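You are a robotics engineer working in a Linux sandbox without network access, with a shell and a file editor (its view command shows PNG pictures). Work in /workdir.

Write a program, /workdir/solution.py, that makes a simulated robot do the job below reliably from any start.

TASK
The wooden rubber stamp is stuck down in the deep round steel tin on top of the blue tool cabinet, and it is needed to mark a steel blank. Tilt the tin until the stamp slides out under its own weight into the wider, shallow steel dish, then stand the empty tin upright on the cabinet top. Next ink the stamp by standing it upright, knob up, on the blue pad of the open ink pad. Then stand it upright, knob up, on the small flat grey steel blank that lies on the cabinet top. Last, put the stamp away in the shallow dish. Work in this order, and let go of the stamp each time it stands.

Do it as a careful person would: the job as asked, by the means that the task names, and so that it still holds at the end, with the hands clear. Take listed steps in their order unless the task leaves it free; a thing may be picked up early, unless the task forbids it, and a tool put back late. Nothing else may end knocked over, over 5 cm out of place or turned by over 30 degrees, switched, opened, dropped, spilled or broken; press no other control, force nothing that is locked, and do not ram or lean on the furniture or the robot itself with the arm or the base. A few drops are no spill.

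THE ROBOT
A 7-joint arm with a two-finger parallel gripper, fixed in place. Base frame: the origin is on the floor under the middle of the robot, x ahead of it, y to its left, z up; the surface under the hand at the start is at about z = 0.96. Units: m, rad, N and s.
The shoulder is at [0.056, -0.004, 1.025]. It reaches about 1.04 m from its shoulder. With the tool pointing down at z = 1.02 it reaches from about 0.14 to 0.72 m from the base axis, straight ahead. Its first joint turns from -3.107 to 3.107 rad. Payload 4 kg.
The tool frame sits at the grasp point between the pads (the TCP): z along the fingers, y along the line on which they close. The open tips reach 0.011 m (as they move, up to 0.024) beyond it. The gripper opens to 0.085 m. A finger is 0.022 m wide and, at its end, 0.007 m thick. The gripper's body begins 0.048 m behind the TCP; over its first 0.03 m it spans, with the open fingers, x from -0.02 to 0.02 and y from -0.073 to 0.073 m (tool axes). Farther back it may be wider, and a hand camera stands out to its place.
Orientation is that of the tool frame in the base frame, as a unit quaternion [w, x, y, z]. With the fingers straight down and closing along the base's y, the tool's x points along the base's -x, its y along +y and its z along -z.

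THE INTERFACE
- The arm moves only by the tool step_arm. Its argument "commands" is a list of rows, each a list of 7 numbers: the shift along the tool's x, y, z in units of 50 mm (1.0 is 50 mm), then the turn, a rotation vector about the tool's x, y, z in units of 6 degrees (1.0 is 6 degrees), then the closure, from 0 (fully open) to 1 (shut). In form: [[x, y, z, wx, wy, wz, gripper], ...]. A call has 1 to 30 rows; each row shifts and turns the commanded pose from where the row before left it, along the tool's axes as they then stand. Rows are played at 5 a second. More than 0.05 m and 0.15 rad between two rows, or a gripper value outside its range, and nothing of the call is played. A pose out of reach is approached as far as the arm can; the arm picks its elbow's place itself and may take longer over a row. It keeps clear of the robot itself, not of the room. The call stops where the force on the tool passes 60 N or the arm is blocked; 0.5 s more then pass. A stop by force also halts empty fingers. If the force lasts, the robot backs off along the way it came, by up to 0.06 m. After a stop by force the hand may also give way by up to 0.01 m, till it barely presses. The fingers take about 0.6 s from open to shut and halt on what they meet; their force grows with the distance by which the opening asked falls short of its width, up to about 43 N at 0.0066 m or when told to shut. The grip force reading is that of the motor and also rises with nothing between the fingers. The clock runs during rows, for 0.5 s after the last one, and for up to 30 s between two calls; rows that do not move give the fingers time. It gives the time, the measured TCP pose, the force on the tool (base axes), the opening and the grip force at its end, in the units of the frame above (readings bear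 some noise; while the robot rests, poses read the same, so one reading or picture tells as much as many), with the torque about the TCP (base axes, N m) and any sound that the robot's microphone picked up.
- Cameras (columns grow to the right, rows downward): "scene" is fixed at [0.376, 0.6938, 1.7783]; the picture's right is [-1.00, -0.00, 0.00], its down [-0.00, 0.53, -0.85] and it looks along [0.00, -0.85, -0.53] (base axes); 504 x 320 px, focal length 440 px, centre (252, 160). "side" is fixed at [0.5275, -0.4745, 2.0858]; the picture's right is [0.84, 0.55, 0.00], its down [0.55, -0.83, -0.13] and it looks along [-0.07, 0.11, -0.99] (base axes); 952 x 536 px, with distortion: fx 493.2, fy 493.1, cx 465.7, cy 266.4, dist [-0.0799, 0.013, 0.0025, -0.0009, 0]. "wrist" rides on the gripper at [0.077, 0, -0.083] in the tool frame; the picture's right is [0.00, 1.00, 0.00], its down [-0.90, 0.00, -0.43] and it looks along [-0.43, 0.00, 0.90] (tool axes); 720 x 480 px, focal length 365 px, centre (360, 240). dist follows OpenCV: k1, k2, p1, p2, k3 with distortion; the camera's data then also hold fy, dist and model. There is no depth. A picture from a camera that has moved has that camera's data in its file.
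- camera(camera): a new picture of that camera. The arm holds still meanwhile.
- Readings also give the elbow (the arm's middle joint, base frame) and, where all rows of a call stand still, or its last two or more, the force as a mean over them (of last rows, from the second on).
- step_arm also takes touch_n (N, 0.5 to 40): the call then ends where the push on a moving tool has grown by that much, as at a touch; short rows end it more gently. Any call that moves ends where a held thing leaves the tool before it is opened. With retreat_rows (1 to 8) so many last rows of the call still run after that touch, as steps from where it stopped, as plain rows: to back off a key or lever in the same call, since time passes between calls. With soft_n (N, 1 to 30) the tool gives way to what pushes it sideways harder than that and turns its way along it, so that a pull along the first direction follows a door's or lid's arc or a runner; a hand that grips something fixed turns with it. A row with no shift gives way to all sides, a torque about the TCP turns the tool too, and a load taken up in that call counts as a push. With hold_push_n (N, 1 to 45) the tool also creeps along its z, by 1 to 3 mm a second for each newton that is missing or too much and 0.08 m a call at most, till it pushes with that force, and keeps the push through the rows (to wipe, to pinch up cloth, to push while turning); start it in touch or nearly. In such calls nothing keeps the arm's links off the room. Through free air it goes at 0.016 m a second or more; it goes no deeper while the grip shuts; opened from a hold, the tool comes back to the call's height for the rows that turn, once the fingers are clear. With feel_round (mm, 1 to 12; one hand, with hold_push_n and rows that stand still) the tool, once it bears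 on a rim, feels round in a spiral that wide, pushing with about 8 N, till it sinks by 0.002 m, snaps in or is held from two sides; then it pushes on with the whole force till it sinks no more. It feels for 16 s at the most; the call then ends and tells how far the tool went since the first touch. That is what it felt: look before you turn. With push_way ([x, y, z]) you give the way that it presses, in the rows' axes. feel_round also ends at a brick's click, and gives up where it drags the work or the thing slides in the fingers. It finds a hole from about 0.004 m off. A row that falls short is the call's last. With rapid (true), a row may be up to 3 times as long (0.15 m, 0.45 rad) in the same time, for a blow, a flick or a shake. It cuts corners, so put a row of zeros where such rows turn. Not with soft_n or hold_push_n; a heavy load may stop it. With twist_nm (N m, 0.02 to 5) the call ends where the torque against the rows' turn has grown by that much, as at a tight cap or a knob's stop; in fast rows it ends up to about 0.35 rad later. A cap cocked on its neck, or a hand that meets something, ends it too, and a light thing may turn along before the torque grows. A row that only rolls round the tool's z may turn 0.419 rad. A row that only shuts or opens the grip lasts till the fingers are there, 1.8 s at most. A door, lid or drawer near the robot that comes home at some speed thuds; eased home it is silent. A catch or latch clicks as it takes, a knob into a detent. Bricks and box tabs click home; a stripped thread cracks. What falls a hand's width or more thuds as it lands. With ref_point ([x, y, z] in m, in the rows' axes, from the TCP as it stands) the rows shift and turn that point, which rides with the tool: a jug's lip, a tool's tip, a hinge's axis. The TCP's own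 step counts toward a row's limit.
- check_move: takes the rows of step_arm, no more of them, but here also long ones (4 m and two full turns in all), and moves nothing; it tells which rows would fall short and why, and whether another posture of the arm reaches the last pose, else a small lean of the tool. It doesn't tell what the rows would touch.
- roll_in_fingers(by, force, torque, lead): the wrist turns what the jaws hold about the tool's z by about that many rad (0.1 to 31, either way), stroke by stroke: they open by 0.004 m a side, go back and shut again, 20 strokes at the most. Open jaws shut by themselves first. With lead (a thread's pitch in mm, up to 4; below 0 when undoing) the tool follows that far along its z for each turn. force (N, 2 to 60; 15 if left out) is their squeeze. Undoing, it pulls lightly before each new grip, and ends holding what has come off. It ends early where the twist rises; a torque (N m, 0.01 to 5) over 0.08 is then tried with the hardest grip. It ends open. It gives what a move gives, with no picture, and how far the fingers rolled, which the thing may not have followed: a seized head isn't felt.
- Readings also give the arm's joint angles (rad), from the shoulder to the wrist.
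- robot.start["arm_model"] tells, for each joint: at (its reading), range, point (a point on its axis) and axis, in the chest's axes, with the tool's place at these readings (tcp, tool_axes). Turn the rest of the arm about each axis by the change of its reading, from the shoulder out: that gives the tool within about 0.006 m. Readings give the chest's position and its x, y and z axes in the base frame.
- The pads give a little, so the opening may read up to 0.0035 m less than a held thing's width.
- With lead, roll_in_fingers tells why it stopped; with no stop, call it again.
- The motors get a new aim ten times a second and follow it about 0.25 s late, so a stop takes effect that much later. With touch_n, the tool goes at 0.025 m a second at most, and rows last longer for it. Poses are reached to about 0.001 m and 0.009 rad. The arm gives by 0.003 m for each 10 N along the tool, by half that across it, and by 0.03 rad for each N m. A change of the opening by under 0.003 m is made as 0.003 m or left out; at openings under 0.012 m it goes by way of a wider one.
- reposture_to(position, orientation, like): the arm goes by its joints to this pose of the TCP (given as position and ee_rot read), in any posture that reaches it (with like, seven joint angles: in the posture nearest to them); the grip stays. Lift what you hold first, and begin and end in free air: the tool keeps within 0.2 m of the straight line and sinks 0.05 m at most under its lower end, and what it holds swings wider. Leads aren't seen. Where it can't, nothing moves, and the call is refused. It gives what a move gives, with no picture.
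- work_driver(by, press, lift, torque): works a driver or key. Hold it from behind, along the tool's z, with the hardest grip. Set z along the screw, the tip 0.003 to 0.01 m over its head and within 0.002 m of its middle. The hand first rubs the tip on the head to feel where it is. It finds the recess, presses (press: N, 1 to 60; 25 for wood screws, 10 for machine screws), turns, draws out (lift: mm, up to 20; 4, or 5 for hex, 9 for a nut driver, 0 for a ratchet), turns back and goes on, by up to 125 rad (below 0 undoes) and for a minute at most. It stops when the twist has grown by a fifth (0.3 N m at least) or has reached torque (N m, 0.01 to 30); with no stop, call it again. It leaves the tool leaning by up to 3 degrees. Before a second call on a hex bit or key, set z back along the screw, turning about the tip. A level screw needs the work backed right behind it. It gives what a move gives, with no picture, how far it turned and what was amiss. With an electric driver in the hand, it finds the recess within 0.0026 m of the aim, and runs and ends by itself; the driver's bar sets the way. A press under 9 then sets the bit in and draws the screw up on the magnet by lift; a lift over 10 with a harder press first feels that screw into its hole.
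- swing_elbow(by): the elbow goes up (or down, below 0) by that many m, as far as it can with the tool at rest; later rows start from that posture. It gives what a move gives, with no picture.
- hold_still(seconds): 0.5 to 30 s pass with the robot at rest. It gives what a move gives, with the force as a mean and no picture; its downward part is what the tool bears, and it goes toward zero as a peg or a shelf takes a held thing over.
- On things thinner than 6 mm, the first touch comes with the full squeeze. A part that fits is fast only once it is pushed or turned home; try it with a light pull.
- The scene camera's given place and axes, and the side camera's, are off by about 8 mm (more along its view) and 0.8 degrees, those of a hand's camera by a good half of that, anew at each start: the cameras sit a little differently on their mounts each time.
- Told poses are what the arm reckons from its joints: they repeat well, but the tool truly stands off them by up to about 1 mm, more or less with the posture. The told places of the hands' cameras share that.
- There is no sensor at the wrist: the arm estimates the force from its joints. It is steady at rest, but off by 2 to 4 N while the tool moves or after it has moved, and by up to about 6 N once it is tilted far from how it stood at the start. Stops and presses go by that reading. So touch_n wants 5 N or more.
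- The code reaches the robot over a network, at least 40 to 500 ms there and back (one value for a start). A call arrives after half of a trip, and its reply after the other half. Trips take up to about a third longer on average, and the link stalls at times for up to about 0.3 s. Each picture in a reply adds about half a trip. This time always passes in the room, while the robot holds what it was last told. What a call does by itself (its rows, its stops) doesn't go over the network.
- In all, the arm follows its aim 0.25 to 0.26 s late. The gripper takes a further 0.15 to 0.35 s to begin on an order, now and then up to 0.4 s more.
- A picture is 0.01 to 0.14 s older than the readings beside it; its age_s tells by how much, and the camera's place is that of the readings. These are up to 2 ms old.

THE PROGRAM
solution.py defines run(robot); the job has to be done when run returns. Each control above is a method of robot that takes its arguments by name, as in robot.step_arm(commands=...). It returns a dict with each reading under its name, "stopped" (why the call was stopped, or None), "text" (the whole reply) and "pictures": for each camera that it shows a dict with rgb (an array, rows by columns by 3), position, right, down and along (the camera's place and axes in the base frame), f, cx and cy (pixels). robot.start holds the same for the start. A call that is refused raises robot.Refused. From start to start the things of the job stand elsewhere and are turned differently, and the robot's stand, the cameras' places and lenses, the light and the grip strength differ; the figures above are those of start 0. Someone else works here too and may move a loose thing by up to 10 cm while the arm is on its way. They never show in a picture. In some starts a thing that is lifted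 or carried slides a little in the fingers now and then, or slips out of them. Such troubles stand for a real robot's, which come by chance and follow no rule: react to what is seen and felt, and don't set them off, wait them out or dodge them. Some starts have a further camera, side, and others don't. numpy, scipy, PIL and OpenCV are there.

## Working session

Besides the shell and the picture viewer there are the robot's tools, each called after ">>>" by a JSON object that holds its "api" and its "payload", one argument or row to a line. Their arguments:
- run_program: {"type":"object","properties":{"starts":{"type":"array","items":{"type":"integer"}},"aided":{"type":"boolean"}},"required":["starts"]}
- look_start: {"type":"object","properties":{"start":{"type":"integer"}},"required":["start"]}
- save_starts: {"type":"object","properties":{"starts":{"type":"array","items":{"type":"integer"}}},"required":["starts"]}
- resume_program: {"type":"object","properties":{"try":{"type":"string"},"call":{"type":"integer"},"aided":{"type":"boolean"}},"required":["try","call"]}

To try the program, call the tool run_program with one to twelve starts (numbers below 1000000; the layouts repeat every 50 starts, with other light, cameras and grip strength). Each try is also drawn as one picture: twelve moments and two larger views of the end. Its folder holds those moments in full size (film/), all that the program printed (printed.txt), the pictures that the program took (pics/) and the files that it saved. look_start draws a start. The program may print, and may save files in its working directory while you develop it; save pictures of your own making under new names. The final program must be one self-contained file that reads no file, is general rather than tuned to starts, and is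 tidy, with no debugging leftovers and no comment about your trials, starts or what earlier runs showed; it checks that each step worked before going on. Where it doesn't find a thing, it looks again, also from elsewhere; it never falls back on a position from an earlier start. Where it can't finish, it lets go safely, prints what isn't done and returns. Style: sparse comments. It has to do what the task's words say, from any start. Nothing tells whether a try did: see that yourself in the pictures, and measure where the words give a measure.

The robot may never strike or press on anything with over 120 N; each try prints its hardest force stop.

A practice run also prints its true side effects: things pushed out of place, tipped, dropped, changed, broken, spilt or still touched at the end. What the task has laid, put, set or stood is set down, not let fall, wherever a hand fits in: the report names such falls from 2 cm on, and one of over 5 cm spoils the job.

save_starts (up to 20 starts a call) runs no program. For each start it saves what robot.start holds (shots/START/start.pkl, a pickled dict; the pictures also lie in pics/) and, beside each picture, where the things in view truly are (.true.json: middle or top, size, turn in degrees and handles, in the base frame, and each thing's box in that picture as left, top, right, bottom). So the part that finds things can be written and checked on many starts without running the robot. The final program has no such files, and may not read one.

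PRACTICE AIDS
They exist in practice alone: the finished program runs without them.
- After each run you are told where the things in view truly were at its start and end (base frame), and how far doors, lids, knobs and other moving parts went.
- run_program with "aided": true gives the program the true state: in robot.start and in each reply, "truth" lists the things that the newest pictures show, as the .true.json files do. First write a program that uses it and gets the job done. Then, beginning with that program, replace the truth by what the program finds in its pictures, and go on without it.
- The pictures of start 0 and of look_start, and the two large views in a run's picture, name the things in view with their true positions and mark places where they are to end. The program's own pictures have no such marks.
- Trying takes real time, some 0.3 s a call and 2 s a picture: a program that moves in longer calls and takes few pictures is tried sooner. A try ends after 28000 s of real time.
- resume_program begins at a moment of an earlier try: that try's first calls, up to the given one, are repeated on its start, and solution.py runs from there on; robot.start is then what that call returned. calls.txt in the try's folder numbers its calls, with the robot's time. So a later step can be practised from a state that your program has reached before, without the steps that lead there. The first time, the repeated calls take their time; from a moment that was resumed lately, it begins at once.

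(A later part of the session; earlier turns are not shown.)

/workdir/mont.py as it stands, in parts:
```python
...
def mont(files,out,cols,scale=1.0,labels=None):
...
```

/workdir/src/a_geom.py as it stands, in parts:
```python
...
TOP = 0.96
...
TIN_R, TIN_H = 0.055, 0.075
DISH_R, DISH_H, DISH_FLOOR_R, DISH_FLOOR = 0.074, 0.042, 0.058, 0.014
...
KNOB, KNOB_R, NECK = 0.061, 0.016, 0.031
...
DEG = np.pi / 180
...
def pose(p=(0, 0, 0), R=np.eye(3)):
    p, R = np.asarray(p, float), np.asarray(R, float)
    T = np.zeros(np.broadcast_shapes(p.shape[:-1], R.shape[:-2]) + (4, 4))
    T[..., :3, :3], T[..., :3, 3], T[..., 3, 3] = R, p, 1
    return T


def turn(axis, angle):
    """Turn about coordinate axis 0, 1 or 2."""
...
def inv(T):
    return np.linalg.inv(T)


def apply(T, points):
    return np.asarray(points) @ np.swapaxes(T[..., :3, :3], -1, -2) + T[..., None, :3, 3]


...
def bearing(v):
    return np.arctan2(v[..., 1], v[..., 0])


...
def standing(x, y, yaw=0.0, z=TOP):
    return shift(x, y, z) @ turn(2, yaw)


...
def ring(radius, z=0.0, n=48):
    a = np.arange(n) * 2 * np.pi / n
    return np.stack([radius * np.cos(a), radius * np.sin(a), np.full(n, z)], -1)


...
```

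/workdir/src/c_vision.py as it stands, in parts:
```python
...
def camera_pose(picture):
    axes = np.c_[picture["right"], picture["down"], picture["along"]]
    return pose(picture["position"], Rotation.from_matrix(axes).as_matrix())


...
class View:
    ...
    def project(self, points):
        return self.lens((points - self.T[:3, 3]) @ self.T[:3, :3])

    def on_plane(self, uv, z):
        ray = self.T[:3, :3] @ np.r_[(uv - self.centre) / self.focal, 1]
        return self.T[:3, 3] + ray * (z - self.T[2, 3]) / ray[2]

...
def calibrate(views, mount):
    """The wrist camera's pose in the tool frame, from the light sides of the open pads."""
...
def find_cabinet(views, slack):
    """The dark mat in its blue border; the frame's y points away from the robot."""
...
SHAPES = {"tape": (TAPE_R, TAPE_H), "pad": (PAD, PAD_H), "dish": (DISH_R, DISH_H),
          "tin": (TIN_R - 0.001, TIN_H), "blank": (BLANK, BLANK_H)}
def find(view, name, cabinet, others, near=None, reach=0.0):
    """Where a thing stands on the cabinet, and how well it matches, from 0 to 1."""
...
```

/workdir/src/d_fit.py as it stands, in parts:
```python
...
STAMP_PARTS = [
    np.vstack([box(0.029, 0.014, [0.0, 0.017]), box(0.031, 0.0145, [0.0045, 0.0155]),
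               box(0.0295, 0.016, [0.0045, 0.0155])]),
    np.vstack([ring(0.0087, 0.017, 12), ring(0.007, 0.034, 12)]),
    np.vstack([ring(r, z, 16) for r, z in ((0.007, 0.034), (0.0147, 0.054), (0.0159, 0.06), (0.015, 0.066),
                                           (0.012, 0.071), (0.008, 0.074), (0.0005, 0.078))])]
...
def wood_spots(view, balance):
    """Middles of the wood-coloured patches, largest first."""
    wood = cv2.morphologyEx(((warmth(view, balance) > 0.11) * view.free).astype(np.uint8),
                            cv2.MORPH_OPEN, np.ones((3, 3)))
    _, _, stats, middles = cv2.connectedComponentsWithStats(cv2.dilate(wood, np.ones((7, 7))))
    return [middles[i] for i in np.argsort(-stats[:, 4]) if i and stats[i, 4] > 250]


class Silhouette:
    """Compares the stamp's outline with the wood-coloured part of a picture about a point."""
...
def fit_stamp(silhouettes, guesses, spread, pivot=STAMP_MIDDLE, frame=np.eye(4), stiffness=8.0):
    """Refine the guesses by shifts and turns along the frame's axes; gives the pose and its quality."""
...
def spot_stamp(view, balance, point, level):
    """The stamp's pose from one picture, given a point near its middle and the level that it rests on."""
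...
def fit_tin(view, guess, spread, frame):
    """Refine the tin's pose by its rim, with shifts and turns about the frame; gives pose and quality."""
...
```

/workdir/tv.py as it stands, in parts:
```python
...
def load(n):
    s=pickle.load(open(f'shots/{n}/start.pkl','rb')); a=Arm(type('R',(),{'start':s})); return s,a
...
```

View /workdir/v/m1.png

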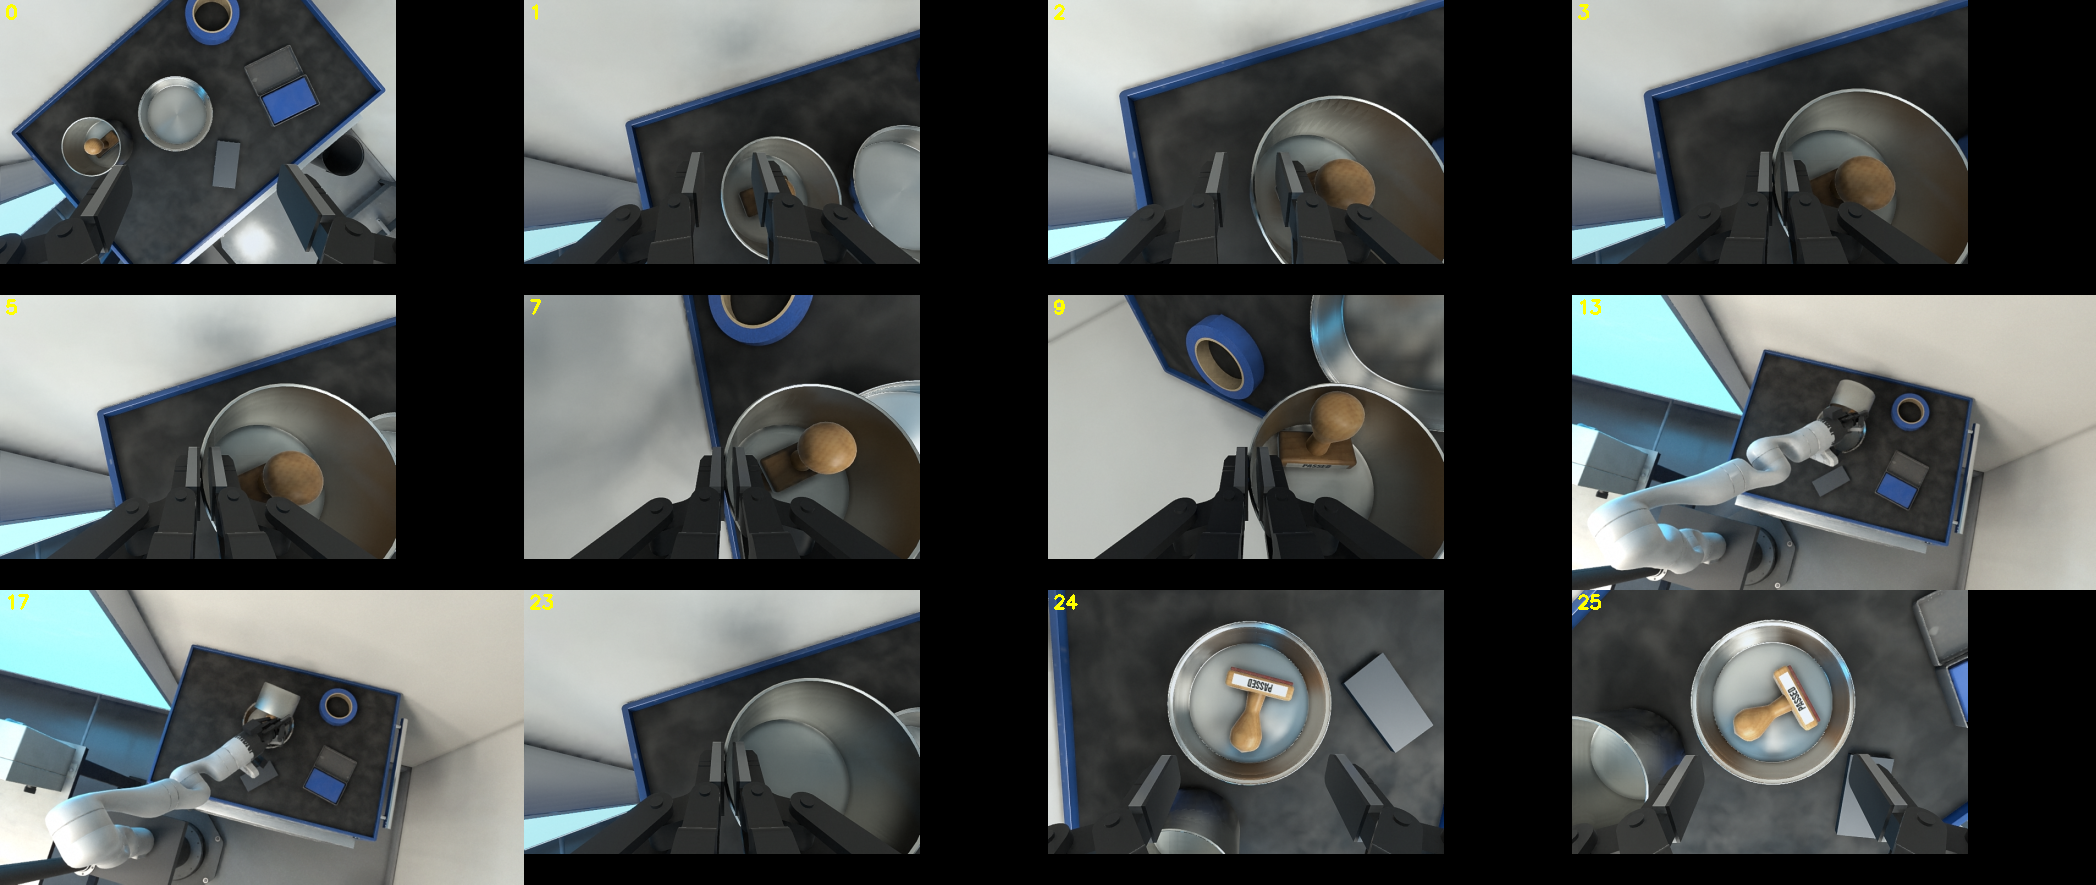

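View /workdir/v/m2.png

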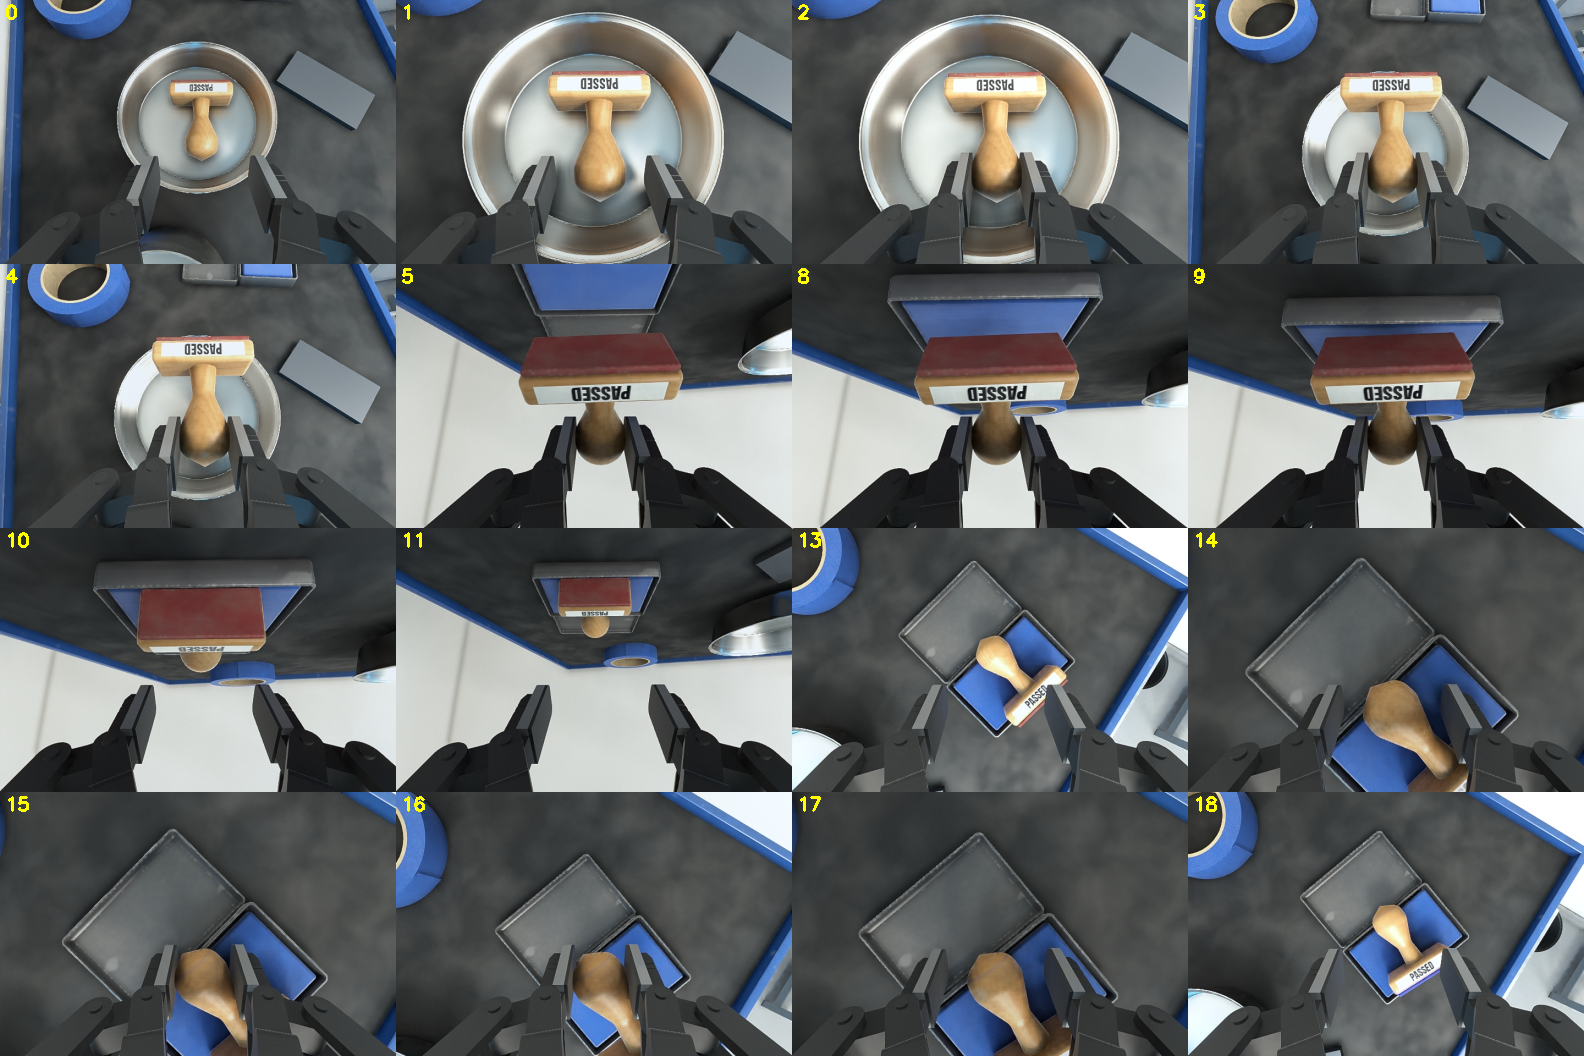

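```bash
cd /workdir; echo '' > src/f_job.py; cp solution.py solution_exp3.py; cat src/a_geom.py src/dbg.py src/b_arm.py src/c_vision.py src/d_fit.py src/e_room.py > lib0.py; cat > t7.py <<'E'
from lib0 import *
import lib0
from mont import mont
o=pickle.load(open('runs/007_start2/out.pkl','rb'))
o2=pickle.load(open('runs/008_start2/out.pkl','rb'))
mount=inv(o[0][2])@camera_pose(o[0][1])
m,v=calibrate([View(o[i][1]) for i in (0,24,25)],mount)
def V(x): return View(x[1],x[2]@m,x[2],x[3])
def draw(view,T,pts=None):
    im=view.rgb[...,::-1].astype(np.uint8).copy()
    for part in (STAMP_PARTS if pts is None else [pts]):
        uv=view.project(apply(T,part))
        if pts is None: cv2.polylines(im,[cv2.convexHull((uv*16).astype(np.int32))],True,(0,255,0),1,cv2.LINE_AA,4)
        else:
            for p in uv: cv2.circle(im,(int(p[0]),int(p[1])),1,(0,255,0),-1)
    return im
if __name__=='__main__':
  v0=V(o[0]); cab,val=find_cabinet([v0],2); print(cab[:3,3],bearing(cab[:3,0])/DEG,val)
  F={}
  for k in SHAPES: F[k],_=find(v0,k,cab,F)
  print([(t['name'],t.get('centre')) for t in o[0][4]])
  bal=np.ones(3,np.float32)
  ims=[]
  for x in [o[24],o[25],o[26],o2[0],o2[1]]:
    w=V(x); t0=time.time()
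    sp=wood_spots(w,bal); p=w.on_plane(sp[0],TOP+DISH_FLOOR+0.016); print(len(sp),p)
    T,q=spot_stamp(w,bal,p,TOP+DISH_FLOOR); print(time.time()-t0)
    ims.append(draw(w,T))
  # in hand
  hold=inv(o2[2][2])@T
  for i in (2,3,4,5,9):
    w=V(o2[i]); g=o2[i][2]@hold
    s=Silhouette(w,bal,apply(g,[[0,0,.035]])[0])
    gs=[o2[i][2]@pose(apply(hold,[[0,0,KNOB]])[0])@turn(1,a)@pose(-apply(hold,[[0,0,KNOB]])[0])@hold for a in (0,-.5,.5,1.0,-1.0)]
    T2,q=fit_stamp([s],gs,np.array([.004,.002,.004,.06,.2,.06]),KNOB,o2[i][2]); print([ (t['centre'],t['handles'],t['tilt'],t['yaw']) for t in o2[i][4] if t['name']=='rubber stamp'])
    ims.append(draw(w,T2))
  tinT=standing(.555,-.177)
  hold=inv(o[2][2])@tinT
  for i in (2,3,5,7,9,23):
    w=V(o[i]); 
    T2,q=fit_tin(w,o[i][2]@hold,np.array([.005,.002,.005,.05,.1,.05]),o[i][2]);print([ (t['centre'],t['tilt'],t['yaw']) for t in o[i][4] if t['name']=='scrap tin'])
    ims.append(draw(w,T2,ring(TIN_R-.001,TIN_H,90)))
  mont(ims,'v/m1.png',4,0.66)
E
python3 t7.py
```

```text
calibrated [-3.581, -4.299, 0.579, 3.025] 0.5009999871253967
[ 0.48  -0.372  0.96 ] -90.60000000000001 1.2824656963348389
find tape [0.603, -0.518] 0.0 0.964
find pad [0.368, -0.536] 76.0 0.733
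find dish [0.498, -0.332] 0.0 0.98
find tin [0.549, -0.176] 0.0 0.98
find blank [0.347, -0.344] 133.0 0.963
[('scrap tin', [0.55, -0.175, 0.997]), ('steel parts dish', [0.499, -0.332, 0.981]), ('tool cabinet top', None), ('rubber stamp', [0.55, -0.175, 1.003]), ('ink pad', [0.401, -0.544, 0.968]), ('short steel blank', [0.347, -0.343, 0.964]), ('masking tape', [0.61, -0.525, 0.972]), ('top tool cabinet drawer', [0.377, -0.37, 0.872])]
3 [ 0.49525446 -0.33231677  0.99      ]
stamp fit [[0.497, -0.324, 0.986], [0.5, -0.302, 0.986]] tilt 90.392 yaw 169.813 q 0.834 [1012.192, 2888.696, 1619.673]
0.33015918731689453
3 [ 0.49534614 -0.33223924  0.99      ]
stamp fit [[0.496, -0.325, 0.987], [0.5, -0.303, 0.986]] tilt 93.21 yaw 170.083 q 0.808 [978.679, 2797.594, 1650.261]
0.33891940116882324
3 [ 0.49555551 -0.33113539  0.99      ]
stamp fit [[0.496, -0.324, 0.986], [0.5, -0.303, 0.985]] tilt 93.46 yaw 169.814 q 0.762 [1063.68, 2765.9, 1828.47]
0.32430529594421387
2 [ 0.49453568 -0.33153287  0.99      ]
stamp fit [[0.496, -0.325, 0.986], [0.5, -0.304, 0.987]] tilt 86.161 yaw 169.485 q 0.818 [2216.302, 3667.31, 2207.355]
0.33849239349365234
3 [ 0.49510075 -0.33027446  0.99      ]
stamp fit [[0.496, -0.325, 0.985], [0.5, -0.304, 0.985]] tilt 88.835 yaw 169.405 q 0.811 [1547.037, 3476.038, 2131.08]
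0.3452484607696533
stamp fit [[0.495, -0.327, 0.982], [0.499, -0.305, 0.982]] tilt 90.357 yaw 169.862 q 0.847 [3808.527, 3755.662, 3782.714, 3581.329, 3593.987]
[([0.496, -0.324, 0.989], [[0.5, -0.303, 0.99]], 89, -10.0)]
stamp fit [[0.495, -0.328, 1.049], [0.499, -0.307, 1.048]] tilt 92.36 yaw 169.044 q 0.854 [3804.757, 3732.852, 3758.225, 3613.575, 1556.051]
[([0.496, -0.326, 1.057], [[0.5, -0.304, 1.057]], 90, -10.0)]
stamp fit [[0.495, -0.328, 1.049], [0.499, -0.307, 1.048]] tilt 92.302 yaw 169.132 q 0.856 [3797.225, 3728.459, 3737.591, 3605.788, 1544.891]
[([0.496, -0.326, 1.056], [[0.5, -0.304, 1.057]], 90, -10.0)]
stamp fit [[0.357, -0.532, 1.071], [0.375, -0.537, 1.083]] tilt 58.538 yaw 75.368 q 0.808 [3711.158, 3735.901, 7286.443, 7342.346, 3640.784]
[([0.352, -0.531, 1.073], [[0.371, -0.535, 1.084]], 58, -104.0)]
stamp fit [[0.356, -0.533, 1.015], [0.375, -0.537, 1.027]] tilt 57.801 yaw 75.459 q 0.811 [3734.228, 3747.158, 7198.525, 7266.548, 5593.0]
[([0.352, -0.532, 1.017], [[0.37, -0.536, 1.028]], 58, -104.0)]
tin fit [-1.666, -0.629, -3.758] [0.112, -1.654, 0.226] 0.97 centre [0.55, -0.175, 0.999] 1.671
[([0.55, -0.175, 0.997], 0, -90.0)]
tin fit [1.69, -2.932, -0.565] [-0.362, -2.671, -1.129] 0.973 centre [0.555, -0.175, 1.0] 2.819
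[([0.555, -0.175, 0.999], 1, -85.0)]
tin fit [0.413, -1.044, -1.347] [2.174, -0.884, -0.976] 0.962 centre [0.557, -0.178, 1.057] 1.345
[([0.555, -0.177, 1.058], 1, -85.0)]
tin fit [1.491, -2.312, 0.534] [0.367, -3.395, -1.031] 0.965 centre [0.584, -0.356, 1.077] 42.141
[([0.582, -0.356, 1.079], 38, -165.0)]
tin fit [-2.127, -1.817, -1.531] [0.586, 0.045, -1.678] 0.953 centre [0.582, -0.352, 1.069] 79.22
[([0.581, -0.352, 1.069], 79, 97.0)]
tin fit [1.876, -3.356, -1.471] [0.307, -2.46, -0.882] 0.964 centre [0.555, -0.176, 1.06] 2.494
[([0.554, -0.178, 1.059], 2, -85.0)]
```

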